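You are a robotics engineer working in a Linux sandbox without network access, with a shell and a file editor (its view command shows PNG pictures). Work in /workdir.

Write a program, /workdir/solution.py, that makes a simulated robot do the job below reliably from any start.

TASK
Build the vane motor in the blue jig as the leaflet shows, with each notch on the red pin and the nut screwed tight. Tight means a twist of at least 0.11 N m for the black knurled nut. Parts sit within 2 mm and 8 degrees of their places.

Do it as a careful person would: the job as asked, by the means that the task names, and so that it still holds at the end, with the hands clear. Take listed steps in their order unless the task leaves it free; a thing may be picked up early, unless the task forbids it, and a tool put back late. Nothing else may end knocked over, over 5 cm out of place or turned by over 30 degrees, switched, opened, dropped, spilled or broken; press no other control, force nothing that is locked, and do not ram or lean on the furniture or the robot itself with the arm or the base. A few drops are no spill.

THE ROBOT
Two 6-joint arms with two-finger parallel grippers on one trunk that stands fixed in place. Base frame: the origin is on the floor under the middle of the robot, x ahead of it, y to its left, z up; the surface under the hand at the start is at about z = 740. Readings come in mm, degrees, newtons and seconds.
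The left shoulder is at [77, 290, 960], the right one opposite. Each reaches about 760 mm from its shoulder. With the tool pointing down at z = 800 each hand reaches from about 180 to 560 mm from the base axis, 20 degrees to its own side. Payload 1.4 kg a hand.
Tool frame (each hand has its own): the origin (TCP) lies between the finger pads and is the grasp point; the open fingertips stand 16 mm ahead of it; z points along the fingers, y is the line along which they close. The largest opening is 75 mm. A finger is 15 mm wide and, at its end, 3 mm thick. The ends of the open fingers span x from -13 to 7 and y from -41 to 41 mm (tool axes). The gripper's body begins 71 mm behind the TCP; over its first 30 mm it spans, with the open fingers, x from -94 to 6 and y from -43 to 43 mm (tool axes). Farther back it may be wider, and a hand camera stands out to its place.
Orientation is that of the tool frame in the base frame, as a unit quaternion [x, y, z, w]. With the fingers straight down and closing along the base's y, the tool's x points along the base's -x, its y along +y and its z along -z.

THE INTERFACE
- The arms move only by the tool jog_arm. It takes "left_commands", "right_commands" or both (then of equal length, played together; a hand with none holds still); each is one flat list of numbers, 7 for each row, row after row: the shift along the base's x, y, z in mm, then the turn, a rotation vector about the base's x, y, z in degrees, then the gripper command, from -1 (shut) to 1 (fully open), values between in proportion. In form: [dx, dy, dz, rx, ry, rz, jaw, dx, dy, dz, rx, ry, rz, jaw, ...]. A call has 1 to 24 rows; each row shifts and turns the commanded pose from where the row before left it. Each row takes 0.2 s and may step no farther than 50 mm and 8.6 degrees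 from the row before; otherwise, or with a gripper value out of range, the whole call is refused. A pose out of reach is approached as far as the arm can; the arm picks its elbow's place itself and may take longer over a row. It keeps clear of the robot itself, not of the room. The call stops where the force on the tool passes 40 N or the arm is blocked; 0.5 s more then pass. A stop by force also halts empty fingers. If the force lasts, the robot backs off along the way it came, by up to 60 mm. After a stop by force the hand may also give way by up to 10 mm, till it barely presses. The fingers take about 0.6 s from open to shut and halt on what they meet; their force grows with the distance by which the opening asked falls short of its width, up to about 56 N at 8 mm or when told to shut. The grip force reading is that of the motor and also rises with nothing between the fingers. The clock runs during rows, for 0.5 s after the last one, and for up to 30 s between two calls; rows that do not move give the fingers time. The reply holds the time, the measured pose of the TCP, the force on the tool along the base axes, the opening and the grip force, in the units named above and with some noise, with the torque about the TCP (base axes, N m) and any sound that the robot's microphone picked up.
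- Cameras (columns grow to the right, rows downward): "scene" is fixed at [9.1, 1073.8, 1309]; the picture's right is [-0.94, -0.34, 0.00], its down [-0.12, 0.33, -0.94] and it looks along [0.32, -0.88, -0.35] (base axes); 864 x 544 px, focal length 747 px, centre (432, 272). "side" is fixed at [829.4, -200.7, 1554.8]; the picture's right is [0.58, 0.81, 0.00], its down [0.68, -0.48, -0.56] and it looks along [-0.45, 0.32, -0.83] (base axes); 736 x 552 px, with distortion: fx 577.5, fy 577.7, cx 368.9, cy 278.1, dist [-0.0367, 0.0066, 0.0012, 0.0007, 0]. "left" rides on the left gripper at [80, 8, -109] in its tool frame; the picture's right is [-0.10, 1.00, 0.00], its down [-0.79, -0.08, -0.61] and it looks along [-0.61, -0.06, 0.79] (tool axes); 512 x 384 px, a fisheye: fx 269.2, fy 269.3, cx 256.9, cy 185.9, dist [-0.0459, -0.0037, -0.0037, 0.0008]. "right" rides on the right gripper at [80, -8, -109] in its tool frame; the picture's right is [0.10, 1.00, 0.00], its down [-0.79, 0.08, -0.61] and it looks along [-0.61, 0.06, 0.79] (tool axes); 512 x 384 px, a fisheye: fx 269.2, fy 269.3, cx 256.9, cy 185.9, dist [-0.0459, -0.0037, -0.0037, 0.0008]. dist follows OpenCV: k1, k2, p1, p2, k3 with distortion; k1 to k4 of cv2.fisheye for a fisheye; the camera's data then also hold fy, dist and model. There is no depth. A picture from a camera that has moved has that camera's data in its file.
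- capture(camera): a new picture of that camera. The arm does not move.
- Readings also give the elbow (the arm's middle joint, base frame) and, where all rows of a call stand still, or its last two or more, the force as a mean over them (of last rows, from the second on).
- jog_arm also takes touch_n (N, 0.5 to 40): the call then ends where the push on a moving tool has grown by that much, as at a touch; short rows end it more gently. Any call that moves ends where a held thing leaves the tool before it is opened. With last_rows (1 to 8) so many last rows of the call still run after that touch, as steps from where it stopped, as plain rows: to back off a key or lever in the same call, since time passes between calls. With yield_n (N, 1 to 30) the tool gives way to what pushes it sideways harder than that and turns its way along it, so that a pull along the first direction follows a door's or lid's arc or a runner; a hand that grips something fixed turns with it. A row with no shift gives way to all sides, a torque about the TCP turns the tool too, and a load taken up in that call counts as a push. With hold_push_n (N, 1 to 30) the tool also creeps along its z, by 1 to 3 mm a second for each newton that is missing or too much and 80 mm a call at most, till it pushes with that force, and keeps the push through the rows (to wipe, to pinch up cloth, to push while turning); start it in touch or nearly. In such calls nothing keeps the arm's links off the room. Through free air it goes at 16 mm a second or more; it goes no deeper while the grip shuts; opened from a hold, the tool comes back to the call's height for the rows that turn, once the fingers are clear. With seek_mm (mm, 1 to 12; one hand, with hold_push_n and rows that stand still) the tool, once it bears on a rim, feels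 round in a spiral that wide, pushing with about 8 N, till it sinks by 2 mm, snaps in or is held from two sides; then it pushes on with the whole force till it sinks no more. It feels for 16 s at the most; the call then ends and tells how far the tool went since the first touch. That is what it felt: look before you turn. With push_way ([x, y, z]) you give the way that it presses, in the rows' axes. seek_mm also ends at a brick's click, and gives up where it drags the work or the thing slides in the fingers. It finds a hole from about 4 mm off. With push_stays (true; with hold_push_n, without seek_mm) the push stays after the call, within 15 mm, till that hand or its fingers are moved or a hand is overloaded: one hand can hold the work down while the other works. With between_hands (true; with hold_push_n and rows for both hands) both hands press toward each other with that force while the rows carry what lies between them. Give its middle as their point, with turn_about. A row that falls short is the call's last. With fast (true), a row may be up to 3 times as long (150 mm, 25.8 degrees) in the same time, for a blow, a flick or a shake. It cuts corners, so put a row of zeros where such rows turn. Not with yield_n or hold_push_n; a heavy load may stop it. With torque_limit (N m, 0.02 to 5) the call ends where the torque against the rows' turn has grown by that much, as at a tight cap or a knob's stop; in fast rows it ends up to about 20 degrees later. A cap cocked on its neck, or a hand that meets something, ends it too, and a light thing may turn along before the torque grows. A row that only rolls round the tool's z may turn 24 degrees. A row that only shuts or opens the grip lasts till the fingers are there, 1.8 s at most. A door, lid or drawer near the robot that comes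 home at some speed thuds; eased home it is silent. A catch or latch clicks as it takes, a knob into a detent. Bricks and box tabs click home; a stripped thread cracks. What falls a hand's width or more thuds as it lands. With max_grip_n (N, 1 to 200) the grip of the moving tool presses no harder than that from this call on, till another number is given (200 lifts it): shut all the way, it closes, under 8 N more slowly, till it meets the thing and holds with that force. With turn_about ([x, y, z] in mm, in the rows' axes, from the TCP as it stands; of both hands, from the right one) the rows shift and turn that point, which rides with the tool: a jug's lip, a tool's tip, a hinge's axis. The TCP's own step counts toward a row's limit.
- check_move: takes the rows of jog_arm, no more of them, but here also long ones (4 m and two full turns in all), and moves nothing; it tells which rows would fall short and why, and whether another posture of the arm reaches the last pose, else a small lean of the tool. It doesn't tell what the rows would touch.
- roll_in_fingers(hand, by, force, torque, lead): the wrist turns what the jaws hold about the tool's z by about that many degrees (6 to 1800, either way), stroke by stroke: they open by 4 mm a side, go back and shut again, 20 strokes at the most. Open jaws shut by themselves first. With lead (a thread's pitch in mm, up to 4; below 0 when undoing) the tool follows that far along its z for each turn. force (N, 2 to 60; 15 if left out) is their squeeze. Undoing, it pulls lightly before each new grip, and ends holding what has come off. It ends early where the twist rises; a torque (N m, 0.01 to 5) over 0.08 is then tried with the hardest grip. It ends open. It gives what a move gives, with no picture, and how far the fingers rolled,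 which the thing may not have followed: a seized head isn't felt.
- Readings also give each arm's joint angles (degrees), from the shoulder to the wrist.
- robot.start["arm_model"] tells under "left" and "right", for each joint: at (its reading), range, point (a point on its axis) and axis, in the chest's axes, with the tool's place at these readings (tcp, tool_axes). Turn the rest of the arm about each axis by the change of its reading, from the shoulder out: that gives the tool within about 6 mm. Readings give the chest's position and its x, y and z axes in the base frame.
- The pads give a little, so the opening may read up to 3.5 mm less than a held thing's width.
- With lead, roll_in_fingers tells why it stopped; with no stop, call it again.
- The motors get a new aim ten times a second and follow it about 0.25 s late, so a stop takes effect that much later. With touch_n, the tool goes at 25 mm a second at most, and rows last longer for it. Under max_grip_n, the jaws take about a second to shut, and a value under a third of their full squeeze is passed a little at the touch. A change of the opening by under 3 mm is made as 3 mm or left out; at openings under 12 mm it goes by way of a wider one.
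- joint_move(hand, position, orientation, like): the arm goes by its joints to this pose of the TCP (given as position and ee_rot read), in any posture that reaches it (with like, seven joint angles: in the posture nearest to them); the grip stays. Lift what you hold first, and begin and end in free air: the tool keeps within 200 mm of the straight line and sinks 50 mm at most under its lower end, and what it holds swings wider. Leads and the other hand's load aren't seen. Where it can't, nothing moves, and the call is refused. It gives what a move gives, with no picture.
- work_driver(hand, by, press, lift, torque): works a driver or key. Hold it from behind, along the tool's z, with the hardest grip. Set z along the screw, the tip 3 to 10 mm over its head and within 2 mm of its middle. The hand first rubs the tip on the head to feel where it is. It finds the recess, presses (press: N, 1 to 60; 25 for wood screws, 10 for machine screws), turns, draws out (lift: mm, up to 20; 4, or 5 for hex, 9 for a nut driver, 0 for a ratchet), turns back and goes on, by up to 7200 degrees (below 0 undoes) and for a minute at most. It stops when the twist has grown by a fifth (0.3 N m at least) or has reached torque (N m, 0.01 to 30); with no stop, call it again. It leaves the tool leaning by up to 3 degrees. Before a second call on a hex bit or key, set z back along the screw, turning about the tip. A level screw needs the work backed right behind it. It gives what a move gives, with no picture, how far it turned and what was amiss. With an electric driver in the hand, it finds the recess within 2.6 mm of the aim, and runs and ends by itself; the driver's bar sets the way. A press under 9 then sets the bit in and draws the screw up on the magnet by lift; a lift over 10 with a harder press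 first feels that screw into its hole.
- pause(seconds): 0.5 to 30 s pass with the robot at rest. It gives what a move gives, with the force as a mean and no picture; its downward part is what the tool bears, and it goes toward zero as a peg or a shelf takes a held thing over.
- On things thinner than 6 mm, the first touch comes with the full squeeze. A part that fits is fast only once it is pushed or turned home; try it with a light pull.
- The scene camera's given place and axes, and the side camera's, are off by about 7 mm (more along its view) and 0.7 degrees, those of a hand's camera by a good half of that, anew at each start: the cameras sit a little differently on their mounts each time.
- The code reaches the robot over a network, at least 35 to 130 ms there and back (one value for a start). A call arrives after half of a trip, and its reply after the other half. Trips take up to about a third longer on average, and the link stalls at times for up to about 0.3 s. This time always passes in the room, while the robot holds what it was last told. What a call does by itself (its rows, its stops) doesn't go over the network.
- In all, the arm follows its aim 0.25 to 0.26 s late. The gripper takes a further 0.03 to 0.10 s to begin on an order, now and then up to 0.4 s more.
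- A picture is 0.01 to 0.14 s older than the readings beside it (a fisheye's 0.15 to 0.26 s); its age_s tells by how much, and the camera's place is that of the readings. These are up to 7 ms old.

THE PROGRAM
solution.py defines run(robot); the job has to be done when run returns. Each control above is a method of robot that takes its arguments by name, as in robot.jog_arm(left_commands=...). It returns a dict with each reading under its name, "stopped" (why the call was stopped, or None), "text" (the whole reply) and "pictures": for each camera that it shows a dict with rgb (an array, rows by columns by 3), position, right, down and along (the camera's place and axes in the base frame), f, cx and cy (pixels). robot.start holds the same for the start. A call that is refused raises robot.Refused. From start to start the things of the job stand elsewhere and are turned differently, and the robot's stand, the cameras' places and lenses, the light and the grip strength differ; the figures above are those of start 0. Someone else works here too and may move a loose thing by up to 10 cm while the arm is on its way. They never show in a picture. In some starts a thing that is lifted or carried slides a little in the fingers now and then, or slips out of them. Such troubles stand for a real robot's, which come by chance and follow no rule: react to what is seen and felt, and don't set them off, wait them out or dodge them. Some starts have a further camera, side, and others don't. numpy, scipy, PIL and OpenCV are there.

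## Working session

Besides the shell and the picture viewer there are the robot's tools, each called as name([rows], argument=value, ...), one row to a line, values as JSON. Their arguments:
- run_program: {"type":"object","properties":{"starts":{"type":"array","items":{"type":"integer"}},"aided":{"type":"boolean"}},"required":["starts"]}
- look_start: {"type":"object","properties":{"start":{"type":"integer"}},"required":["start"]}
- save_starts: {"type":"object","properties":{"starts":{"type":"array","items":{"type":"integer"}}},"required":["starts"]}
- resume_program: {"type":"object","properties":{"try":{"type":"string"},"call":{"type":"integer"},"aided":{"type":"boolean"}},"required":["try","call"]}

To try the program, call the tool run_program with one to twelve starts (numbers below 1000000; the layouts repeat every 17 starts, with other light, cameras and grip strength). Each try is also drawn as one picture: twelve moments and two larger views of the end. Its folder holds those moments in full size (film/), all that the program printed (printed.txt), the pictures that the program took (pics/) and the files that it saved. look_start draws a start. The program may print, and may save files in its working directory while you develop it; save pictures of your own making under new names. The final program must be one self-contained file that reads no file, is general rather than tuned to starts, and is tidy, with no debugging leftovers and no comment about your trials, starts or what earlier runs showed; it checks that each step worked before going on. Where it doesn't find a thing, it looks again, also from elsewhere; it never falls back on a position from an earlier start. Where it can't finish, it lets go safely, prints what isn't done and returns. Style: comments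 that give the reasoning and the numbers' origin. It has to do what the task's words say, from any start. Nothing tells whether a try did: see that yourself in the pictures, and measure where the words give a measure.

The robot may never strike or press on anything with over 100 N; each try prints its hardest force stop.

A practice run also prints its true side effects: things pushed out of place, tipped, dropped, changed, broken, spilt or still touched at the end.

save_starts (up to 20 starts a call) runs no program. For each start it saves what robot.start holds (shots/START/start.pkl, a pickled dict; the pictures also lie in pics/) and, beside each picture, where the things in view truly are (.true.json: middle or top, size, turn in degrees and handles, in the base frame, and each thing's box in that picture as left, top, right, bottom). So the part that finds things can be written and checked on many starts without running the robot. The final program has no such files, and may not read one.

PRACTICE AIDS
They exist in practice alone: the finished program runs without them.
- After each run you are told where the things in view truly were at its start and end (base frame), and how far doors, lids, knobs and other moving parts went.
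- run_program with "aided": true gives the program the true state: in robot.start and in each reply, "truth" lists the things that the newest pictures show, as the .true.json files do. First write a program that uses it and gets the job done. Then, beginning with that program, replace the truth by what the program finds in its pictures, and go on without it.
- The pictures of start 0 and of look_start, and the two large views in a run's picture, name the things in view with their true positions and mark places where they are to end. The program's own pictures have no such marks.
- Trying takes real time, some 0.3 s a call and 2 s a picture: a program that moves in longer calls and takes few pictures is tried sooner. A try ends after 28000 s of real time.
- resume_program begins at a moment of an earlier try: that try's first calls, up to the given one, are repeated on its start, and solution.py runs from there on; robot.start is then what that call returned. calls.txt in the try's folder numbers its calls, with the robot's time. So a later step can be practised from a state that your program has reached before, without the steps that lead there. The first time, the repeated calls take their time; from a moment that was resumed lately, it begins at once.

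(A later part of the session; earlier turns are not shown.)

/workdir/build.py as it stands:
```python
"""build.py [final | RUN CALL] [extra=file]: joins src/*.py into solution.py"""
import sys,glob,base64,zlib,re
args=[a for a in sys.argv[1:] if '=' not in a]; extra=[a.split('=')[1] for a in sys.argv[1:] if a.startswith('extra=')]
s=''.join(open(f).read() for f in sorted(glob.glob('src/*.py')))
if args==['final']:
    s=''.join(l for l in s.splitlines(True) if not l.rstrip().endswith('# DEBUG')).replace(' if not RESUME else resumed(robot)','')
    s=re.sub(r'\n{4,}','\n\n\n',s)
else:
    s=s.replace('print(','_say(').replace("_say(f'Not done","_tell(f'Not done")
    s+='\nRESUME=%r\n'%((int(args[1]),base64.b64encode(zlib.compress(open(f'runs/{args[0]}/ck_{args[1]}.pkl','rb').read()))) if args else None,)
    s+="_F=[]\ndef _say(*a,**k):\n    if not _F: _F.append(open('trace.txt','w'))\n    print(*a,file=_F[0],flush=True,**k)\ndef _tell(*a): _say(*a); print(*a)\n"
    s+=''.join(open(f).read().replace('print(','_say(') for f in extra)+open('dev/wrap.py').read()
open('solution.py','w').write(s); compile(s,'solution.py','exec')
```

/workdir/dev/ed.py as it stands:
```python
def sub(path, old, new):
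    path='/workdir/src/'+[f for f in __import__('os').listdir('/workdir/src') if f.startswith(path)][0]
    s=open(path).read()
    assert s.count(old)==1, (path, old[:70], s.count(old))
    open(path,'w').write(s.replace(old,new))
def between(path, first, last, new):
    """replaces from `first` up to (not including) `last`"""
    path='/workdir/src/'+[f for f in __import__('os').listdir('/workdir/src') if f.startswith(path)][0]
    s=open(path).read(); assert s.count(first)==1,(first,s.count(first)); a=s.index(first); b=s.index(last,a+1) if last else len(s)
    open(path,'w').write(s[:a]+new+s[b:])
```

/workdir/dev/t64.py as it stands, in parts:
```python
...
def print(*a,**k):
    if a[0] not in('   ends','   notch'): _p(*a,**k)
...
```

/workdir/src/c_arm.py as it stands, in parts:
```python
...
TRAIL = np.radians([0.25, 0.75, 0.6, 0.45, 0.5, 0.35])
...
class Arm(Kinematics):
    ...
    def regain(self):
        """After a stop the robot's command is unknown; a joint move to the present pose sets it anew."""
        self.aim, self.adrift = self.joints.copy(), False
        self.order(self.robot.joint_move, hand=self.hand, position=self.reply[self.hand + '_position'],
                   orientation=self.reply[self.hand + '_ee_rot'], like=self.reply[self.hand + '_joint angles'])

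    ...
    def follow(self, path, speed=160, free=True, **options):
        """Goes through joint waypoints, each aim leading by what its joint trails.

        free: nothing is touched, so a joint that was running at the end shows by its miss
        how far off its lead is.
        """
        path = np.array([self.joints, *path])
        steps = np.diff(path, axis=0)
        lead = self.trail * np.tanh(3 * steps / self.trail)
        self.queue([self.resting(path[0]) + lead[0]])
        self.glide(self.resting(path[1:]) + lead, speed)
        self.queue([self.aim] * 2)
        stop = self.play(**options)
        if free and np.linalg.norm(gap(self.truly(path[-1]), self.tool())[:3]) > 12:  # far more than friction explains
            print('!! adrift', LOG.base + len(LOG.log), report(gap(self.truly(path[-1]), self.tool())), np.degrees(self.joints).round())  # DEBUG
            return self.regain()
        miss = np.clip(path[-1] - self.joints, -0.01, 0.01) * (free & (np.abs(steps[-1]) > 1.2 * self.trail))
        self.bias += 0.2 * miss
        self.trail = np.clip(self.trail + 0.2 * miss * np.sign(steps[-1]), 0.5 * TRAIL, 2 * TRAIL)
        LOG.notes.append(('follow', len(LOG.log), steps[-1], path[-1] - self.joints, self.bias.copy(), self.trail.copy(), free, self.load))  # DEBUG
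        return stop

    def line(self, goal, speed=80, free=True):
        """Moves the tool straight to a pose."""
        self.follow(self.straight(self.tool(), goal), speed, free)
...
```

```bash
cd /workdir && cp -r src src_bak14 && python3 - <<'EOF'
exec(open('dev/ed.py').read())
sub('c',"""        self.trail = np.clip(self.trail + 0.2 * miss * np.sign(steps[-1]), 0.5 * TRAIL, 2 * TRAIL)
""","""        self.trail = np.clip(self.trail + 0.2 * miss * np.sign(steps[-1]), 0.5 * TRAIL, 2 * TRAIL)
        if np.abs(self.bias).max() > np.radians(1):  # more than weight explains: the command is not where it is reckoned
            print('!! bias', LOG.base + len(LOG.log), np.degrees(self.bias).round(1))  # DEBUG
            self.bias = np.zeros(6)
            self.regain()
""")
EOF
grep -n "askew in" -B14 -A3 runs/032_start201/trace.txt | cut -c1-200 | head -60; grep -n "adrift" -B6 -A6 runs/032_start205/trace.txt | cut -c1-200; grep -n "adrift" -B6 -A6 runs/030_start180/trace.txt | cut -c1-200
```

```text
69-   held 139 0.61 [ 0.5 -0.4  0.3 -0.4  1.7  0.2] total [ 0.5 -0.4  0.3 -0.6  1.2  0.4]  0.5
70-   held 110 0.7 [ 0.6  0.1 -0.1  0.3  6.4 -0.2] total [ 0.6  0.1 -0.2  0.1  5.9 -0. ] anew 0.55
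71-   jig 563 0.91 [-0.5 -1.9 -0.2 -0.1  0.1 -0.4] tilt 0.24
72-  over 3 [-1.3  1.5  2.5  1.5  6.7  0.3] [0. 0.] askew 
73-   held 139 0.57 [ 0.4 -0.1  0.3 -0.2  1.5  0.1] total [ 0.4 -0.1  0.2 -0.4  1.   0.3]  0.48
74-   held 111 0.82 [ 0.5  0.1 -0.1  0.2  6.4 -0.1] total [ 0.5  0.1 -0.2 -0.1  5.9  0.1] anew 0.69
75-   jig 586 0.89 [ 0.1 -0.3  0.4  0.2 -0.2  0. ] tilt 0.33
76-  over 3 [-0.5 -1.8  7.4 -0.2  0.3 -0. ] [0. 0.]  
77-  peck [0.7 0.3 0.4 0.6 0.2 0.1] [-3.9, 2.0, 2.9]
78-   held 140 0.48 [ 0.2 -0.1  0.2  0.1  1.5 -0. ] total [ 0.3 -0.   0.1 -0.2  1.   0.1]  0.41
79-   held 140 0.52 [-0.6 -0.1  1.7 -0.   1.5  0. ] total [-0.5 -0.   1.6 -0.2  1.   0.2] anew 0.34
80-   held 110 0.58 [ 0.5 -0.  -0.1  0.3  6.7 -0.2] total [ 0.5  0.  -0.2  0.   6.2  0. ] anew 0.46
81-   held 103 0.58 [ 0.8 -0.2 -0.5 -0.6 11.8  0.4] total [ 0.9 -0.2 -0.5 -0.8 11.3  0.6] anew 0.48
82-   jig 560 0.87 [-0.1  0.8 -0.   0.   0.2  0.1] tilt 0.43
83:Trying again, because the bearing sits askew in the fingers.
84:!! the bearing sits askew in the fingers
85-  set down [-0.1  0.8  2.9  0.  -0.1 -0.2] [-2.0, 1.6, 8.5] [ 45.  40. 103.  25. 102.  43.]
86-== bearing call 63 left (8, 1.6666666666666665) cost 0.7 at [352.   5.] to [504. 145. 761.] yaws [0, 77]
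87-   check holder 425 0.92 [-2.  -1.   1.9 -0.5  0.1  0.2] z 741.9 notch 0.83
221-   check holder 434 0.95 [ 0.7  0.  -0.3 -0.1  0.5  0. ] z 737.7 notch 0.88
222-   at [ 1.3 -1.1  3.4] [-0.  -0.3  0.3]
223-   at [ 1.3 -1.1  3.7] [ 0.1 -0.6  0.3]
224-   at [1.1 0.2 0.6] [ 0.  -0.1  0.1]
225-   gripped 3.0 50.4
226-   check holder 376 0.93 [ 0.3  1.9  0.2 -0.2  0.5  0.4] z 737.9 notch 0.86
227:!! adrift 231 [ 3.   0.  16.4  0.8 -1.2  0.4] [ 34.  66.  35.  58.  62. -48.]
228-   jig 418 0.77 [-0.3  2.5 -0.1  0.2  0.3  0.3] tilt 0.39
229-   rotor 120 0.9 [ 0.6 -0.3 -0.1  0.   0.  -0.5]
230-   drift 0.4 37
231-   jig 495 0.75 [-1.1  1.1 -0.2  0.   0.6  0.2] tilt 0.92
232-   rotor 89 0.91 [-0.5 -0.2 -0.1  0.  -0.1 -0.7]
233-  over 23.3 [-2.1  0.4 27.9 -0.5  0.2  0.6] [0. 0.]  
76-   check lower plate 176 0.87 [ 0.4 -0.4  1.5 -0.1 -0.   0.8] z 739.0 notch 0.6
77-   at [-0.1  5.2 -2. ] [ 0.4  0.8 -0.3]
78-   at [-0.2  4.1 -2.6] [0.2 0.3 0.1]
79-   at [-0.4  1.4 -0.8] [ 0.2  0.  -0.2]
80-   gripped 57.4 52.9
81-   held 157 0.84 [ 1.1 -0.   0.2 -0.2 -0.2  0.5] total [ 0.9 -0.  -0.4 -0.2 -0.1  0.4] anew
82:!! adrift 91 [ 1.5  0.9 14.5 -0.5 -0.9 -0.1] [ 26.  64.  37.  77.  81. 106.]
83-   held 157 0.86 [ 0.2 -0.  -0.3  0.2  0.3  0.1] total [ 1.1 -0.1 -0.7  0.   0.3  0.4] 
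84-   jig 430 0.97 [-1.  -3.   0.6 -0.4  0.1 -0.1] tilt 0.45
85-   held 156 0.84 [ 0.1  0.  -0.3  0.1  0.2  0.2] total [ 1.1 -0.  -0.7 -0.1  0.1  0.6] 
86-   jig 426 0.95 [-0.1 -0.4 -0.3 -0.  -0.2  0.1] tilt 0.49
87-  over 43 [ 0.5  2.5 46.7  0.9 -0.2 -0.1] [0. 0.]  
88-  peck [-0.6  0.3 43.4  0.4 -0.   0.1] [4.1, -0.6, 2.1]
```

```bash
cd /workdir && awk '/== vane call 2(14|21)/{f=1} f{print} /== vane call 3/{if(f) exit}' runs/032_start206/trace.txt | grep -v "^   jig\|drift" | cut -c1-150 | head -130
```

```text
== vane call 214 right (16, 6) cost 3.2 at [ 394. -170.] to [496. -37. 774.] yaws [71, 89]
   check holder 464 0.97 [ 0.3 -0.1 -0.   0.4 -0.1 -0.3] z 739.4 notch 0.91
   check holder 477 0.93 [-0.   0.2 -0.1  0.5 -0.2  0.1] z 739.3 notch 0.91
   at [-0.   0.8  0.6] [-0.1  0.4 -0. ]
   gripped 2.9 52.2
   check holder 447 0.87 [-0.   1.   0.2  0.8 -0.4 -0. ] z 739.5 notch 0.91
   rotor 176 0.78 [ 0.3  0.4  0.  -0.   0.   0.1]
   rotor 176 0.78 [-0.1  0.1 -0.  -0.  -0.   0.2]
  over 23.3 [ 0.3 -0.  28.8 -0.4  0.1 -0.1] [0. 0.]  
  peck [-0.8  0.2 22.3  0.3  0.6 -0.1] [-6.2, -2.6, 0.7]
  lower [-1.6 -1.6 23.1 -0.3  0.1 -0. ] [4.8, 2.8, 2.0]
   rotor 163 0.86 [-0.  -0.  -0.1 -0.  -0.  -0.2]
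  over 23.3 [ 0.2  0.2 22.  -0.2  0.2  0.4] [ 0.   -0.75]  
  peck [-0.2  0.3 21.   0.   0.5 -0.1] [-6.6, -4.0, 0.4]
  lower [ 0.8 -0.5 22.  -0.   0.   0.2] [0.1, 0.3, 0.4]
   rotor 168 0.82 [ 0.1  0.  -0.1 -0.   0.   1.2]
  over 23.3 [ 1.1 -1.1 21.8  0.   0.1 -0.9] [-0.25 -0.5 ]  
  peck [-0.6  1.2 20.8  0.6  0.6  0.3] [-4.5, -1.6, 1.4]
  lower [ 0.5 -1.1 21.9 -0.2 -0.1  0.2] [5.3, 3.5, 0.6]
   rotor 166 0.84 [-0.   0.1 -0.  -0.1 -0.  -1.1]
  over 23.3 [-0.1 -0.9 22.2 -0.3  0.   1.2] [0.   0.75]  
  peck [ 0.1  1.8 21.3  0.4  0.3 -0. ] [-2.2, -2.4, 2.6]
  lower [ 0.   0.  22.   0.1  0.1 -0.1] [4.7, 2.5, 1.7]
   rotor 166 0.84 [ 0.1 -0.1 -0.  -0.   0.  -0.7]
  over 23.3 [ 0.2  0.4 21.7  0.3  0.2  0.6] [-0.25  1.  ]  
  peck [-0.7  1.9 21.3  0.8  0.6  0.1] [-5.6, -2.3, -0.2]
  lower [ 0.  -0.3 21.8  0.   0.  -0.1] [5.9, 3.8, 1.2]
   rotor 173 0.83 [-0.  -0.1 -0.1 -0.   0.   0.8]
  over 23.3 [-0.1 -0.5 21.8  0.  -0.1 -0.9] [0.   1.25]  
  peck [ 0.4  2.  20.8  0.7  0.   0.4] [-5.6, -3.6, 0.3]
  lower [ 1.  -1.  21.7 -0.2 -0.3  0.1] [5.4, 3.7, 1.6]
   rotor 169 0.8 [-0.1  0.1 -0.  -0.  -0.  -0.3]
  over 23.3 [ 0.6 -1.  21.9 -0.3 -0.3  0.3] [0.   1.25]  
  peck [-0.1  1.4 21.4  0.4 -0.2  0.2] [-2.8, -1.7, 0.9]
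  lower [ 0.8  0.2 21.3 -0.   0.   0.1] [-0.3, -0.2, 2.2]
   rotor 152 0.86 [ 0.2 -0.1 -0.  -0.   0.  -0.3]
  over 23.3 [-0.2 -0.6 22.   0.1 -0.3  0.2] [0.   1.25]  
  peck [ 0.6 -0.  23.9  0.3 -0.5  0.1] [0.5, 1.1, 2.6]
   rotor 170 0.77 [-0.1 -0.1 -0.  -0.   0.  -0.1]
  over 23.3 [ 0.4  0.4 21.8  0.3 -0.3  0.1] [0.   1.25]  
  peck [-0.   0.9 21.8  0.7 -0.2 -0.1] [-2.4, -1.3, 2.3]
  lower [ 1.5 -1.5 22.4 -0.4 -0.4 -0. ] [6.2, 3.7, 1.3]
   rotor 169 0.82 [ 0.   0.  -0.  -0.  -0.   0.7]
  over 23.3 [ 0.5 -1.7 21.7 -0.3 -0.5 -0.7] [0.   1.25]  
  peck [ 0.   1.  20.4  0.5 -0.6  0.2] [-4.8, -2.5, -0.4]
  lower [ 0.7 -0.3 19.3 -0.1 -0.  -0.1] [-3.0, -2.2, 0.2]
   rotor 171 0.82 [-0.1 -0.1 -0.1 -0.   0.  -0.3]
  over 19.3 [ 1.  -0.5 19.5 -0.1  0.2  0.3] [-0.25  0.25]  
  peck [-0.2 -1.3 21.1 -0.2  0.4  0.1] [-5.0, -3.2, 1.4]
   rotor 163 0.84 [ 0. -0. -0. -0. -0. -0.]
  over 19.3 [ 0.1 -1.5 21.8 -0.2  0.3  0.2] [-0.25  0.25]  
  peck [ 0.1 -1.3 21.9 -0.   0.3  0. ] [-1.0, -1.4, 1.9]
   rotor 170 0.82 [-0.1  0.1 -0.  -0.  -0.  -0.2]
  over 19.3 [ 0.4 -1.1 21.7 -0.1  0.4  0.2] [-0.25  0.25]  
  peck [-0.1 -1.  22.2  0.1  0.5  0.1] [-3.3, -0.8, 1.2]
   rotor 167 0.84 [ 0.2 -0.1 -0.   0.   0.   0.3]
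  over 19.3 [ 0.3 -0.8 22.1  0.2  0.3 -0.2] [0.  0.5]  
  peck [ 1.5 -0.3 20.7  0.5  0.3  0.1] [-8.1, -3.8, 1.0]
   rotor 170 0.81 [-0.   0.1 -0.  -0.  -0.   0.1]
  over 19.3 [ 1.1 -0.9 20.5  0.4  0.5 -0.2] [0.  0.5]  
  peck [ 1.5 -2.2 23.8  0.1  0.4  0. ] [0.4, -0.1, 1.9]
   rotor 171 0.86 [-0.2  0.  -0.1 -0.  -0.   0.3]
  over 19.3 [ 0.9 -1.5 21.5  0.2  0.8 -0.1] [0.  0.5]  
  peck [ 0.2 -0.2 22.2  0.6  1.   0. ] [-2.8, -1.9, 0.6]
   rotor 169 0.81 [ 0.1 -0.  -0.1 -0.   0.  -0.2]
  over 19.3 [-0.1  0.1 21.9  0.7  1.   0.2] [0.   0.75]  
  peck [ 0.7 -0.6 20.3  0.8  0.9 -0. ] [-6.5, -4.0, 0.0]
   rotor 168 0.82 [ 0.   0.  -0.  -0.  -0.   0.1]
  over 19.3 [ 0.8 -0.8 20.7  0.7  0.8 -0.2] [0.   0.75]  
  peck [ 1.7 -2.2 24.2  0.4  0.6 -0. ] [0.9, -0.8, 1.5]
   rotor 177 0.83 [ 0.1  0.1 -0.  -0.   0.  -0.1]
  over 19.3 [ 1.6 -2.  24.   0.5  0.7  0.1] [0.   0.75]  
  peck [ 0.6  0.4 18.6  1.3  1.  -0. ] [-5.3, -3.0, -0.4]
   rotor 165 0.82 [-0.3 -0.1 -0.1 -0.  -0.1  0.8]
   rotor 173 0.78 [ 0.1 -0.1 -0.  -0.   0.  -0.8]
  placed 0 0.0 [0. 0. 0. 0. 0. 0.] [([514.0, -50.0, 785.0], 179.0, 0), ([500.0, -67.0, 785.0], 88.0, 0), ([500.0, -36.0, 785.0], -90.0, 0)]
   rotor 78 0.9 [-0.2 -0.1  0.   0.   0.  -0.6]
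  placed 0 0.0 [0. 0. 0. 0. 0. 0.] [([514.0, -50.0, 785.0], 179.0, 0), ([500.0, -67.0, 785.0], 88.0, 0), ([500.0, -36.0, 785.0], -90.0, 0)]
   rotor 100 0.9 [ 0.2 -0.2 -0.   0.   0.   1.3]
  placed 13 0.87 [0. 0. 0. 0. 0. 0.] [([514.0, -50.0, 785.0], 179.0, 0), ([500.0, -67.0, 785.0], 88.0, 0), ([500.0, -36.0, 785.0], -90.0, 0)]
== vane call 339 right (24, -5) cost 4.3 at [ 427. -179.] to [481. -51. 774.] yaws [71, 0]
```

```bash
cd /workdir && python3 build.py && wc -l solution.py
```

```text
2109 solution.py
```

run_program(starts=[212,213,214,215,216,217,218,219,220,221,222,223], aided=true)

```text
start 212: the program ran to its end; ended at 753 s after 376 calls; force stops 0; side effects: none; picture: runs/034_start212/film.png
truly, at the start (base frame, mm): ball bearing middle [529.0, -197.0, 744.0], turned 69.0 degrees; bronze end plate middle [341.0, 217.0, 745.0], turned -70.0 degrees; ball bearing middle [411.0, 204.0, 744.0], turned -179.0 degrees; bronze end plate middle [493.0, 234.0, 745.0], turned 22.0 degrees; dark motor cylinder middle [537.0, 84.0, 752.0], turned 71.0 degrees; slotted rotor middle [319.0, 99.0, 778.0], turned 39.0 degrees; fibre vane middle [502.0, -41.0, 755.0], turned -106.0 degrees; fibre vane middle [469.0, -32.0, 755.0], turned -106.0 degrees; fibre vane middle [436.0, -23.0, 755.0], turned -106.0 degrees; fibre vane middle [403.0, -13.0, 755.0], turned -106.0 degrees; black knurled nut middle [307.0, -111.0, 748.0], turned 176.0 degrees; blue tray middle [370.0, 572.0, 771.0], turned -90.0 degrees; nylon parts holder middle [480.0, -35.0, 756.0], turned 74.0 degrees; fine P400 sanding disc middle [540.0, 373.0, 761.0], turned 115.0 degrees; wooden bar holder middle [553.0, 572.0, 768.0], turned -90.0 degrees; yellow-taped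 bundle middle [135.0, -480.0, 758.0], turned -179.0 degrees
truly, at the end (base frame, mm): ball bearing middle [450.0, 100.0, 807.0], turned 159.0 degrees; bronze end plate middle [450.0, 100.0, 769.0], turned -90.0 degrees; ball bearing middle [450.0, 100.0, 765.0], turned 33.0 degrees; bronze end plate middle [450.0, 100.0, 803.0], turned -91.0 degrees; dark motor cylinder middle [451.0, 101.0, 786.0], turned -90.0 degrees; slotted rotor middle [450.0, 100.0, 786.0], turned 86.0 degrees; fibre vane middle [435.0, 101.0, 785.0], turned 177.0 degrees; fibre vane middle [465.0, 99.0, 785.0], turned 177.0 degrees; fibre vane middle [449.0, 86.0, 785.0], turned 86.0 degrees; fibre vane middle [451.0, 115.0, 785.0], turned 86.0 degrees; black knurled nut middle [450.0, 100.0, 819.0], turned -97.0 degrees; yellow-taped bundle middle [135.0, -480.0, 758.0], turned -179.0 degrees; red-taped bundle middle [65.0, -480.0, 758.0], turned -180.0 degrees; blue tray middle [370.0, 572.0, 771.0], turned -90.0 degrees; fine P400 sanding disc middle [540.0, 373.0, 761.0], turned 115.0 degrees; wooden bar holder middle [553.0, 572.0, 768.0], turned -90.0 degrees
calls 376 cpu 104

start 213: the program ran to its end; ended at 213 s after 88 calls; force stops 0; side effects: none; picture: runs/034_start213/film.png
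truly, at the start (base frame, mm): ball bearing middle [298.0, -234.0, 744.0], turned 157.0 degrees; bronze end plate middle [258.0, 215.0, 745.0], turned -97.0 degrees; ball bearing middle [207.0, -13.0, 744.0], turned 155.0 degrees; bronze end plate middle [436.0, 68.0, 745.0], turned 48.0 degrees; dark motor cylinder middle [233.0, 128.0, 752.0], turned 156.0 degrees; slotted rotor middle [229.0, -102.0, 778.0], turned -169.0 degrees; fibre vane middle [392.0, -29.0, 755.0], turned -91.0 degrees; fibre vane middle [358.0, -28.0, 755.0], turned -91.0 degrees; fibre vane middle [324.0, -28.0, 755.0], turned -91.0 degrees; fibre vane middle [290.0, -27.0, 755.0], turned -91.0 degrees; black knurled nut middle [233.0, 52.0, 748.0], turned 56.0 degrees; nylon parts holder middle [370.0, -29.0, 756.0], turned 89.0 degrees; leaflet middle [599.0, 43.0, 873.0], turned -89.0 degrees; fine P400 sanding disc middle [440.0, 373.0, 761.0], turned 115.0 degrees; medium P240 sanding disc middle [585.0, 369.0, 761.0], turned 95.0 degrees
truly, at the end (base frame, mm): ball bearing middle [350.0, 100.0, 765.0], turned -112.0 degrees; bronze end plate middle [350.0, 99.0, 769.0], turned -91.0 degrees; ball bearing middle [215.0, 2.0, 744.0], turned 164.0 degrees; bronze end plate middle [436.0, 68.0, 745.0], turned 48.0 degrees; dark motor cylinder middle [233.0, 128.0, 752.0], turned 156.0 degrees; slotted rotor middle [187.0, -37.0, 760.0], turned -154.0 degrees; fibre vane middle [392.0, -29.0, 755.0], turned -91.0 degrees; fibre vane middle [358.0, -28.0, 755.0], turned -91.0 degrees; fibre vane middle [324.0, -28.0, 755.0], turned -91.0 degrees; fibre vane middle [290.0, -27.0, 755.0], turned -91.0 degrees; black knurled nut middle [233.0, 52.0, 748.0], turned 56.0 degrees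; fine P400 sanding disc middle [440.0, 373.0, 761.0], turned 115.0 degrees; blue tray middle [270.0, 572.0, 771.0], turned -90.0 degrees; yellow-taped bundle middle [35.0, -480.0, 758.0], turned -179.0 degrees; wooden bar holder middle [453.0, 572.0, 768.0], turned -90.0 degrees; medium P240 sanding disc middle [585.0, 369.0, 761.0], turned 95.0 degrees
Not done: fit the rotor, fit the cylinder, fit the vane, fit the vane, fit the vane, fit the vane, fit the upper plate, fit the bearing, fit the nut, tighten the nut. Stopped because no arm can bring the rotor to the jig.
calls 88 cpu 81

start 214: the program ran to its end; ended at 1024 s after 567 calls; force stops 0; side effects: none; picture: runs/034_start214/film.png
truly, at the start (base frame, mm): ball bearing middle [366.0, -233.0, 744.0], turned 49.0 degrees; bronze end plate middle [357.0, 114.0, 745.0], turned -83.0 degrees; ball bearing middle [585.0, -80.0, 744.0], turned -138.0 degrees; bronze end plate middle [562.0, 148.0, 745.0], turned 40.0 degrees; dark motor cylinder middle [421.0, -5.0, 752.0], turned -96.0 degrees; slotted rotor middle [561.0, -187.0, 778.0], turned -176.0 degrees; fibre vane middle [442.0, -122.0, 755.0], turned -81.0 degrees; fibre vane middle [408.0, -127.0, 755.0], turned -81.0 degrees; fibre vane middle [375.0, -133.0, 755.0], turned -81.0 degrees; fibre vane middle [341.0, -138.0, 755.0], turned -81.0 degrees; black knurled nut middle [312.0, -35.0, 748.0], turned -88.0 degrees; blue tray middle [420.0, 472.0, 771.0], turned -90.0 degrees; nylon parts holder middle [420.0, -125.0, 756.0], turned 99.0 degrees; wooden bar holder middle [603.0, 472.0, 768.0], turned -90.0 degrees; fine P400 sanding disc middle [590.0, 273.0, 761.0], turned 115.0 degrees; leaflet middle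 [732.0, -59.0, 873.0], turned -90.0 degrees
truly, at the end (base frame, mm): ball bearing middle [500.0, 0.0, 765.0], turned 9.0 degrees; bronze end plate middle [500.0, 0.0, 769.0], turned -89.0 degrees; ball bearing middle [500.0, 0.0, 807.0], turned -165.0 degrees; bronze end plate middle [500.0, 0.0, 803.0], turned -88.0 degrees; dark motor cylinder middle [501.0, 0.0, 786.0], turned -90.0 degrees; slotted rotor middle [500.0, 0.0, 786.0], turned -94.0 degrees; fibre vane middle [499.0, -16.0, 785.0], turned -94.0 degrees; fibre vane middle [515.0, -1.0, 785.0], turned 176.0 degrees; fibre vane middle [485.0, 1.0, 785.0], turned -4.0 degrees; fibre vane middle [501.0, 15.0, 785.0], turned -94.0 degrees; black knurled nut middle [500.0, 0.0, 819.0], turned 5.0 degrees; blue tray middle [420.0, 472.0, 771.0], turned -90.0 degrees; yellow-taped bundle middle [185.0, -580.0, 758.0], turned -179.0 degrees; red-taped bundle middle [115.0, -580.0, 758.0], turned -180.0 degrees; nylon parts holder middle [418.0, -125.0, 756.0], turned 99.0 degrees; blue-taped bundle middle [45.0, -580.0, 758.0], turned 179.0 degrees
calls 567 cpu 136

start 215: the program ran to its end; ended at 831 s after 442 calls; force stops 0; side effects: none; picture: runs/034_start215/film.png
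truly, at the start (base frame, mm): ball bearing middle [539.0, 68.0, 744.0], turned -131.0 degrees; bronze end plate middle [403.0, 97.0, 745.0], turned -92.0 degrees; ball bearing middle [510.0, -241.0, 744.0], turned 85.0 degrees; bronze end plate middle [496.0, 135.0, 745.0], turned 96.0 degrees; dark motor cylinder middle [311.0, -25.0, 752.0], turned -40.0 degrees; slotted rotor middle [351.0, -216.0, 778.0], turned 86.0 degrees; fibre vane middle [411.0, -135.0, 755.0], turned -92.0 degrees; fibre vane middle [377.0, -134.0, 755.0], turned -92.0 degrees; fibre vane middle [343.0, -133.0, 755.0], turned -92.0 degrees; fibre vane middle [309.0, -131.0, 755.0], turned -92.0 degrees; black knurled nut middle [297.0, 62.0, 748.0], turned -173.0 degrees; nylon parts holder middle [389.0, -134.0, 756.0], turned 88.0 degrees; blue tray middle [370.0, 472.0, 771.0], turned -90.0 degrees; wooden bar holder middle [553.0, 472.0, 768.0], turned -90.0 degrees; fine P400 sanding disc middle [540.0, 273.0, 761.0], turned 115.0 degrees
truly, at the end (base frame, mm): ball bearing middle [450.0, 0.0, 807.0], turned 120.0 degrees; bronze end plate middle [450.0, 0.0, 769.0], turned -90.0 degrees; ball bearing middle [450.0, 0.0, 765.0], turned 174.0 degrees; bronze end plate middle [450.0, 0.0, 803.0], turned -89.0 degrees; dark motor cylinder middle [450.0, 0.0, 786.0], turned -90.0 degrees; slotted rotor middle [450.0, 0.0, 786.0], turned 176.0 degrees; fibre vane middle [465.0, -1.0, 785.0], turned 176.0 degrees; fibre vane middle [433.0, 2.0, 785.0], turned -4.0 degrees; fibre vane middle [451.0, 15.0, 785.0], turned -94.0 degrees; fibre vane middle [449.0, -14.0, 785.0], turned -94.0 degrees; black knurled nut middle [450.0, 0.0, 819.0], turned -86.0 degrees; blue tray middle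 [370.0, 472.0, 771.0], turned -90.0 degrees; nylon parts holder middle [389.0, -134.0, 756.0], turned 88.0 degrees; yellow-taped bundle middle [135.0, -580.0, 758.0], turned -179.0 degrees; fine P400 sanding disc middle [540.0, 273.0, 761.0], turned 115.0 degrees; red-taped bundle middle [65.0, -580.0, 758.0], turned -180.0 degrees
calls 442 cpu 109

start 216: the program ran to its end; ended at 913 s after 494 calls; force stops 0; side effects: none; picture: runs/034_start216/film.png
truly, at the start (base frame, mm): ball bearing middle [390.0, 91.0, 744.0], turned 92.0 degrees; bronze end plate middle [449.0, 272.0, 745.0], turned -91.0 degrees; ball bearing middle [396.0, -88.0, 744.0], turned -131.0 degrees; bronze end plate middle [444.0, 162.0, 745.0], turned 116.0 degrees; dark motor cylinder middle [628.0, 179.0, 752.0], turned 109.0 degrees; slotted rotor middle [485.0, -170.0, 778.0], turned -29.0 degrees; fibre vane middle [493.0, 14.0, 755.0], turned -85.0 degrees; fibre vane middle [459.0, 11.0, 755.0], turned -85.0 degrees; fibre vane middle [425.0, 8.0, 755.0], turned -85.0 degrees; fibre vane middle [391.0, 5.0, 755.0], turned -85.0 degrees; black knurled nut middle [639.0, 29.0, 748.0], turned 23.0 degrees; nylon parts holder middle [471.0, 12.0, 756.0], turned 95.0 degrees; yellow-taped bundle middle [235.0, -430.0, 758.0], turned -179.0 degrees; red-taped bundle middle [165.0, -430.0, 758.0], turned -180.0 degrees
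truly, at the end (base frame, mm): ball bearing middle [550.0, 150.0, 807.0], turned -174.0 degrees; bronze end plate middle [550.0, 150.0, 769.0], turned -90.0 degrees; ball bearing middle [550.0, 150.0, 765.0], turned 116.0 degrees; bronze end plate middle [550.0, 150.0, 803.0], turned -89.0 degrees; dark motor cylinder middle [551.0, 150.0, 786.0], turned -90.0 degrees; slotted rotor middle [550.0, 150.0, 786.0], turned 176.0 degrees; fibre vane middle [534.0, 151.0, 785.0], turned -4.0 degrees; fibre vane middle [565.0, 149.0, 785.0], turned -4.0 degrees; fibre vane middle [551.0, 165.0, 785.0], turned 86.0 degrees; fibre vane middle [549.0, 135.0, 785.0], turned -94.0 degrees; black knurled nut middle [550.0, 150.0, 819.0], turned -46.0 degrees; yellow-taped bundle middle [235.0, -430.0, 758.0], turned -179.0 degrees; red-taped bundle middle [165.0, -430.0, 758.0], turned -180.0 degrees; blue-taped bundle middle [95.0, -430.0, 758.0], turned 179.0 degrees; blue tray middle [470.0, 622.0, 771.0], turned -90.0 degrees; brown tube carton front top flap middle [-90.0, -451.0, 742.0], turned to 0.0 degrees (shut 90.0, open 0.0)
truly, parts that move: brown tube carton left wall turns from 90 (shut) to 0 (open) degrees: 2 at the start, 2 to 2 on the way, 2 at the end; brown tube carton front top flap turns from 90 (shut) to 0 (open) degrees: 0 at the start, 0 to 0 on the way, 0 at the end
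calls 494 cpu 110

start 217: the program ran to its end; ended at 837 s after 399 calls; force stops 0; side effects: none; picture: runs/034_start217/film.png
truly, at the start (base frame, mm): ball bearing middle [284.0, 2.0, 744.0], turned 87.0 degrees; bronze end plate middle [397.0, 245.0, 745.0], turned -79.0 degrees; ball bearing middle [527.0, 96.0, 744.0], turned -107.0 degrees; bronze end plate middle [540.0, 275.0, 745.0], turned -90.0 degrees; dark motor cylinder middle [331.0, 142.0, 752.0], turned 61.0 degrees; slotted rotor middle [501.0, 274.0, 778.0], turned 125.0 degrees; fibre vane middle [456.0, 32.0, 755.0], turned -89.0 degrees; fibre vane middle [422.0, 31.0, 755.0], turned -89.0 degrees; fibre vane middle [388.0, 31.0, 755.0], turned -89.0 degrees; fibre vane middle [354.0, 30.0, 755.0], turned -89.0 degrees; black knurled nut middle [538.0, 151.0, 748.0], turned -71.0 degrees; nylon parts holder middle [434.0, 31.0, 756.0], turned 91.0 degrees; fine P400 sanding disc middle [540.0, 423.0, 761.0], turned 115.0 degrees; leaflet middle [692.0, 90.0, 873.0], turned -88.0 degrees
truly, at the end (base frame, mm): ball bearing middle [450.0, 150.0, 765.0], turned 178.0 degrees; bronze end plate middle [450.0, 150.0, 769.0], turned -90.0 degrees; ball bearing middle [450.0, 150.0, 807.0], turned -16.0 degrees; bronze end plate middle [450.0, 150.0, 803.0], turned -90.0 degrees; dark motor cylinder middle [450.0, 150.0, 786.0], turned -90.0 degrees; slotted rotor middle [450.0, 150.0, 786.0], turned 176.0 degrees; fibre vane middle [435.0, 152.0, 785.0], turned -4.0 degrees; fibre vane middle [465.0, 149.0, 785.0], turned -4.0 degrees; fibre vane middle [449.0, 135.0, 785.0], turned -94.0 degrees; fibre vane middle [451.0, 165.0, 785.0], turned 86.0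 degrees; black knurled nut middle [450.0, 150.0, 819.0], turned 15.0 degrees; yellow-taped bundle middle [135.0, -430.0, 758.0], turned -179.0 degrees; red-taped bundle middle [65.0, -430.0, 758.0], turned -180.0 degrees; blue-taped bundle middle [-5.0, -430.0, 758.0], turned 179.0 degrees; fine P400 sanding disc middle [540.0, 423.0, 761.0], turned 115.0 degrees; blue tray middle [370.0, 622.0, 771.0], turned -90.0 degrees
calls 399 cpu 110

start 218: the program ran to its end; ended at 795 s after 408 calls; force stops 0; side effects: none; picture: runs/034_start218/film.png
truly, at the start (base frame, mm): ball bearing middle [597.0, 179.0, 744.0], turned -121.0 degrees; bronze end plate middle [352.0, 271.0, 745.0], turned -86.0 degrees; ball bearing middle [339.0, 17.0, 744.0], turned -105.0 degrees; bronze end plate middle [557.0, 274.0, 745.0], turned -85.0 degrees; dark motor cylinder middle [391.0, 164.0, 752.0], turned -112.0 degrees; slotted rotor middle [525.0, 201.0, 778.0], turned 169.0 degrees; fibre vane middle [525.0, -4.0, 755.0], turned -74.0 degrees; fibre vane middle [492.0, -13.0, 755.0], turned -74.0 degrees; fibre vane middle [459.0, -22.0, 755.0], turned -74.0 degrees; fibre vane middle [427.0, -31.0, 755.0], turned -74.0 degrees; black knurled nut middle [568.0, -125.0, 748.0], turned 11.0 degrees; yellow-taped bundle middle [185.0, -430.0, 758.0], turned -179.0 degrees; red-taped bundle middle [115.0, -430.0, 758.0], turned -180.0 degrees; blue tray middle [420.0, 622.0, 771.0], turned -90.0 degrees; blue-taped bundle middle [45.0, -430.0, 758.0], turned 179.0 degrees; fine P400 sanding disc middle [590.0, 423.0, 761.0], turned 115.0 degrees
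truly, at the end (base frame, mm): ball bearing middle [500.0, 150.0, 807.0], turned -39.0 degrees; bronze end plate middle [500.0, 150.0, 769.0], turned -90.0 degrees; ball bearing middle [500.0, 150.0, 765.0], turned -16.0 degrees; bronze end plate middle [500.0, 150.0, 803.0], turned -89.0 degrees; dark motor cylinder middle [500.0, 150.0, 786.0], turned -90.0 degrees; slotted rotor middle [500.0, 150.0, 786.0], turned 176.0 degrees; fibre vane middle [501.0, 165.0, 785.0], turned -94.0 degrees; fibre vane middle [483.0, 152.0, 785.0], turned -4.0 degrees; fibre vane middle [515.0, 149.0, 785.0], turned -4.0 degrees; fibre vane middle [498.0, 133.0, 785.0], turned -94.0 degrees; black knurled nut middle [500.0, 150.0, 819.0], turned 95.0 degrees; yellow-taped bundle middle [185.0, -430.0, 758.0], turned -179.0 degrees; red-taped bundle middle [115.0, -430.0, 758.0], turned -180.0 degrees; blue-taped bundle middle [45.0, -430.0, 758.0], turned 179.0 degrees; blue tray middle [420.0, 622.0, 771.0], turned -90.0 degrees; fine P400 sanding disc middle [590.0, 423.0, 761.0], turned 115.0 degrees
truly, parts that move: brown tube carton left top flap turns from 90 (shut) to 0 (open) degrees: 0 at the start, 0 to 0 on the way, 0 at the end
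calls 408 cpu 114

start 219: the program ran to its end; ended at 790 s after 417 calls; force stops 0; side effects: none; picture: runs/034_start219/film.png
truly, at the start (base frame, mm): ball bearing middle [301.0, -20.0, 744.0], turned -74.0 degrees; bronze end plate middle [338.0, 223.0, 745.0], turned -100.0 degrees; ball bearing middle [352.0, -192.0, 744.0], turned -75.0 degrees; bronze end plate middle [512.0, 182.0, 745.0], turned 41.0 degrees; dark motor cylinder middle [325.0, 137.0, 752.0], turned -95.0 degrees; slotted rotor middle [436.0, -112.0, 778.0], turned 30.0 degrees; fibre vane middle [481.0, -21.0, 755.0], turned -78.0 degrees; fibre vane middle [448.0, -28.0, 755.0], turned -78.0 degrees; fibre vane middle [414.0, -35.0, 755.0], turned -78.0 degrees; fibre vane middle [381.0, -42.0, 755.0], turned -78.0 degrees; black knurled nut middle [554.0, -119.0, 748.0], turned -174.0 degrees; nylon parts holder middle [459.0, -25.0, 756.0], turned 102.0 degrees; yellow-taped bundle middle [135.0, -480.0, 758.0], turned -179.0 degrees; leaflet middle [701.0, -20.0, 873.0], turned -90.0 degrees
truly, at the end (base frame, mm): ball bearing middle [450.0, 100.0, 765.0], turned 17.0 degrees; bronze end plate middle [450.0, 100.0, 769.0], turned -90.0 degrees; ball bearing middle [450.0, 100.0, 807.0], turned 17.0 degrees; bronze end plate middle [450.0, 99.0, 803.0], turned -88.0 degrees; dark motor cylinder middle [451.0, 100.0, 786.0], turned -90.0 degrees; slotted rotor middle [450.0, 100.0, 786.0], turned -4.0 degrees; fibre vane middle [434.0, 101.0, 785.0], turned 177.0 degrees; fibre vane middle [449.0, 84.0, 785.0], turned -94.0 degrees; fibre vane middle [467.0, 99.0, 785.0], turned -2.0 degrees; fibre vane middle [451.0, 114.0, 785.0], turned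 86.0 degrees; black knurled nut middle [450.0, 100.0, 819.0], turned 151.0 degrees; yellow-taped bundle middle [135.0, -480.0, 758.0], turned -179.0 degrees; red-taped bundle middle [65.0, -480.0, 758.0], turned -180.0 degrees; blue tray middle [370.0, 572.0, 771.0], turned -90.0 degrees; fine P400 sanding disc middle [540.0, 373.0, 761.0], turned 115.0 degrees; wooden bar holder middle [553.0, 572.0, 768.0], turned -90.0 degrees
truly, parts that move: brown tube carton left bottom flap turns from 90 (shut) to 0 (open) degrees: 0 at the start, 0 to 0 on the way, 0 at the end
calls 417 cpu 107

start 220: the program ran to its end; ended at 742 s after 368 calls; force stops 0; side effects: none; picture: runs/034_start220/film.png
truly, at the start (base frame, mm): ball bearing middle [471.0, 80.0, 744.0], turned -60.0 degrees; bronze end plate middle [257.0, 227.0, 745.0], turned -89.0 degrees; ball bearing middle [226.0, 4.0, 744.0], turned -119.0 degrees; bronze end plate middle [341.0, 296.0, 745.0], turned 99.0 degrees; dark motor cylinder middle [476.0, 163.0, 752.0], turned -170.0 degrees; slotted rotor middle [393.0, -97.0, 778.0], turned 179.0 degrees; fibre vane middle [403.0, -14.0, 755.0], turned -81.0 degrees; fibre vane middle [369.0, -19.0, 755.0], turned -81.0 degrees; fibre vane middle [336.0, -24.0, 755.0], turned -81.0 degrees; fibre vane middle [302.0, -29.0, 755.0], turned -81.0 degrees; black knurled nut middle [276.0, 113.0, 748.0], turned 69.0 degrees; yellow-taped bundle middle [85.0, -430.0, 758.0], turned -179.0 degrees; nylon parts holder middle [381.0, -17.0, 756.0], turned 99.0 degrees; leaflet middle [635.0, 98.0, 873.0], turned -94.0 degrees; fine P400 sanding disc middle [490.0, 423.0, 761.0], turned 115.0 degrees
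truly, at the end (base frame, mm): ball bearing middle [400.0, 150.0, 765.0], turned 102.0 degrees; bronze end plate middle [400.0, 150.0, 769.0], turned -90.0 degrees; ball bearing middle [400.0, 150.0, 807.0], turned 50.0 degrees; bronze end plate middle [400.0, 150.0, 803.0], turned -89.0 degrees; dark motor cylinder middle [399.0, 150.0, 786.0], turned -91.0 degrees; slotted rotor middle [400.0, 150.0, 786.0], turned -4.0 degrees; fibre vane middle [382.0, 152.0, 785.0], turned -3.0 degrees; fibre vane middle [401.0, 165.0, 785.0], turned 86.0 degrees; fibre vane middle [414.0, 149.0, 785.0], turned -4.0 degrees; fibre vane middle [399.0, 135.0, 785.0], turned -94.0 degrees; black knurled nut middle [400.0, 150.0, 819.0], turned 154.0 degrees; yellow-taped bundle middle [85.0, -430.0, 758.0], turned -179.0 degrees; fine P400 sanding disc middle [490.0, 423.0, 761.0], turned 115.0 degrees; red-taped bundle middle [15.0, -430.0, 758.0], turned -180.0 degrees; blue tray middle [320.0, 622.0, 771.0], turned -90.0 degrees; nylon parts holder middle [381.0, -17.0, 756.0], turned 99.0 degrees
calls 368 cpu 115

start 221: the program ran to its end; ended at 369 s after 165 calls; force stops 0; side effects: none; picture: runs/034_start221/film.png
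truly, at the start (base frame, mm): ball bearing middle [503.0, -141.0, 744.0], turned -51.0 degrees; bronze end plate middle [451.0, 224.0, 745.0], turned -91.0 degrees; ball bearing middle [331.0, -7.0, 744.0], turned 112.0 degrees; bronze end plate middle [552.0, 177.0, 745.0], turned -141.0 degrees; dark motor cylinder middle [399.0, 75.0, 752.0], turned 69.0 degrees; slotted rotor middle [322.0, 137.0, 778.0], turned -178.0 degrees; fibre vane middle [543.0, -56.0, 755.0], turned -102.0 degrees; fibre vane middle [510.0, -49.0, 755.0], turned -102.0 degrees; fibre vane middle [477.0, -42.0, 755.0], turned -102.0 degrees; fibre vane middle [443.0, -35.0, 755.0], turned -102.0 degrees; black knurled nut middle [581.0, -177.0, 748.0], turned 7.0 degrees; nylon parts holder middle [522.0, -52.0, 756.0], turned 78.0 degrees; yellow-taped bundle middle [185.0, -480.0, 758.0], turned -179.0 degrees; fine P400 sanding disc middle [590.0, 373.0, 761.0], turned 115.0 degrees
truly, at the end (base frame, mm): ball bearing middle [503.0, -141.0, 744.0], turned -51.0 degrees; bronze end plate middle [500.0, 100.0, 769.0], turned -90.0 degrees; ball bearing middle [500.0, 100.0, 765.0], turned -160.0 degrees; bronze end plate middle [552.0, 177.0, 745.0], turned -141.0 degrees; dark motor cylinder middle [499.0, 100.0, 786.0], turned -90.0 degrees; slotted rotor middle [500.0, 100.0, 786.0], turned -90.0 degrees; fibre vane middle [543.0, -56.0, 755.0], turned -102.0 degrees; fibre vane middle [510.0, -49.0, 755.0], turned -102.0 degrees; fibre vane middle [477.0, -42.0, 755.0], turned -102.0 degrees; fibre vane middle [443.0, -35.0, 755.0], turned -102.0 degrees; black knurled nut middle [581.0, -177.0, 748.0], turned 7.0 degrees; yellow-taped bundle middle [185.0, -480.0, 758.0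], turned -179.0 degrees; red-taped bundle middle [115.0, -480.0, 758.0], turned -180.0 degrees; blue-taped bundle middle [45.0, -480.0, 758.0], turned 179.0 degrees; blue tray middle [420.0, 572.0, 771.0], turned -90.0 degrees; fine P400 sanding disc middle [590.0, 373.0, 761.0], turned 115.0 degrees
Not done: fit the vane, fit the vane, fit the vane, fit the vane, fit the upper plate, fit the bearing, fit the nut, tighten the nut. Stopped because no arm can bring the vane to the jig.
calls 165 cpu 158

start 222: the program ran to its end; ended at 886 s after 433 calls; force stops 0; side effects: none; picture: runs/034_start222/film.png
truly, at the start (base frame, mm): ball bearing middle [322.0, -99.0, 744.0], turned -117.0 degrees; bronze end plate middle [358.0, 225.0, 745.0], turned -86.0 degrees; ball bearing middle [454.0, -171.0, 744.0], turned 55.0 degrees; bronze end plate middle [586.0, 159.0, 745.0], turned -17.0 degrees; dark motor cylinder middle [395.0, 93.0, 752.0], turned -53.0 degrees; slotted rotor middle [578.0, -128.0, 778.0], turned 1.0 degrees; fibre vane middle [525.0, -29.0, 755.0], turned -91.0 degrees; fibre vane middle [491.0, -29.0, 755.0], turned -91.0 degrees; fibre vane middle [457.0, -28.0, 755.0], turned -91.0 degrees; fibre vane middle [423.0, -27.0, 755.0], turned -91.0 degrees; black knurled nut middle [495.0, 192.0, 748.0], turned 79.0 degrees; nylon parts holder middle [503.0, -29.0, 756.0], turned 89.0 degrees; fine P400 sanding disc middle [590.0, 373.0, 761.0], turned 115.0 degrees
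truly, at the end (base frame, mm): ball bearing middle [500.0, 100.0, 765.0], turned 95.0 degrees; bronze end plate middle [500.0, 100.0, 769.0], turned -90.0 degrees; ball bearing middle [500.0, 100.0, 807.0], turned 147.0 degrees; bronze end plate middle [500.0, 100.0, 803.0], turned -89.0 degrees; dark motor cylinder middle [500.0, 100.0, 786.0], turned -90.0 degrees; slotted rotor middle [500.0, 100.0, 786.0], turned -4.0 degrees; fibre vane middle [499.0, 85.0, 785.0], turned -94.0 degrees; fibre vane middle [483.0, 102.0, 785.0], turned 176.0 degrees; fibre vane middle [515.0, 99.0, 785.0], turned -4.0 degrees; fibre vane middle [501.0, 115.0, 785.0], turned 86.0 degrees; black knurled nut middle [500.0, 100.0, 819.0], turned -154.0 degrees; yellow-taped bundle middle [185.0, -480.0, 758.0], turned -179.0 degrees; red-taped bundle middle [115.0, -480.0, 758.0], turned -180.0 degrees; blue-taped bundle middle [45.0, -480.0, 758.0], turned 179.0 degrees; blue tray middle [420.0, 572.0, 771.0], turned -90.0 degrees; fine P400 sanding disc middle [590.0, 373.0, 761.0], turned 115.0 degrees
truly, parts that move: brown tube carton left bottom flap turns from 90 (shut) to 0 (open) degrees: 0 at the start, 0 to 0 on the way, 0 at the end; brown tube carton left wall turns from 90 (shut) to 0 (open) degrees: 2 at the start, 2 to 2 on the way, 2 at the end; brown tube carton left top flap turns from 90 (shut) to 0 (open) degrees: 0 at the start, 0 to 0 on the way, 0 at the end
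calls 433 cpu 123

start 223: the program ran to its end; ended at 929 s after 526 calls; force stops 0; side effects: none; picture: runs/034_start223/film.png
truly, at the start (base frame, mm): ball bearing middle [607.0, -93.0, 744.0], turned 19.0 degrees; bronze end plate middle [458.0, 66.0, 745.0], turned -85.0 degrees; ball bearing middle [370.0, -82.0, 744.0], turned -81.0 degrees; bronze end plate middle [595.0, 93.0, 745.0], turned -5.0 degrees; dark motor cylinder middle [571.0, 9.0, 752.0], turned 49.0 degrees; slotted rotor middle [380.0, 1.0, 778.0], turned 178.0 degrees; fibre vane middle [496.0, -201.0, 755.0], turned -109.0 degrees; fibre vane middle [463.0, -190.0, 755.0], turned -109.0 degrees; fibre vane middle [431.0, -179.0, 755.0], turned -109.0 degrees; fibre vane middle [399.0, -168.0, 755.0], turned -109.0 degrees; black knurled nut middle [487.0, -297.0, 748.0], turned 28.0 degrees; blue tray middle [420.0, 422.0, 771.0], turned -90.0 degrees; nylon parts holder middle [475.0, -194.0, 756.0], turned 71.0 degrees; wooden bar holder middle [603.0, 422.0, 768.0], turned -90.0 degrees; fine P400 sanding disc middle [590.0, 223.0, 761.0], turned 115.0 degrees
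truly, at the end (base frame, mm): ball bearing middle [500.0, -50.0, 807.0], turned 117.0 degrees; bronze end plate middle [500.0, -50.0, 769.0], turned -90.0 degrees; ball bearing middle [500.0, -50.0, 765.0], turned 8.0 degrees; bronze end plate middle [500.0, -50.0, 803.0], turned -90.0 degrees; dark motor cylinder middle [501.0, -50.0, 786.0], turned -90.0 degrees; slotted rotor middle [500.0, -50.0, 786.0], turned -94.0 degrees; fibre vane middle [515.0, -51.0, 785.0], turned 176.0 degrees; fibre vane middle [499.0, -65.0, 785.0], turned 86.0 degrees; fibre vane middle [484.0, -48.0, 785.0], turned 177.0 degrees; fibre vane middle [501.0, -34.0, 785.0], turned -94.0 degrees; black knurled nut middle [500.0, -50.0, 819.0], turned -168.0 degrees; blue tray middle [420.0, 422.0, 771.0], turned -90.0 degrees; nylon parts holder middle [475.0, -194.0, 756.0], turned 71.0 degrees; yellow-taped bundle middle [185.0, -630.0, 758.0], turned -179.0 degrees; red-taped bundle middle [115.0, -630.0, 758.0], turned -180.0 degrees; fine P400 sanding disc middle [590.0, 223.0, 761.0], turned 115.0 degrees
calls 526 cpu 122
```

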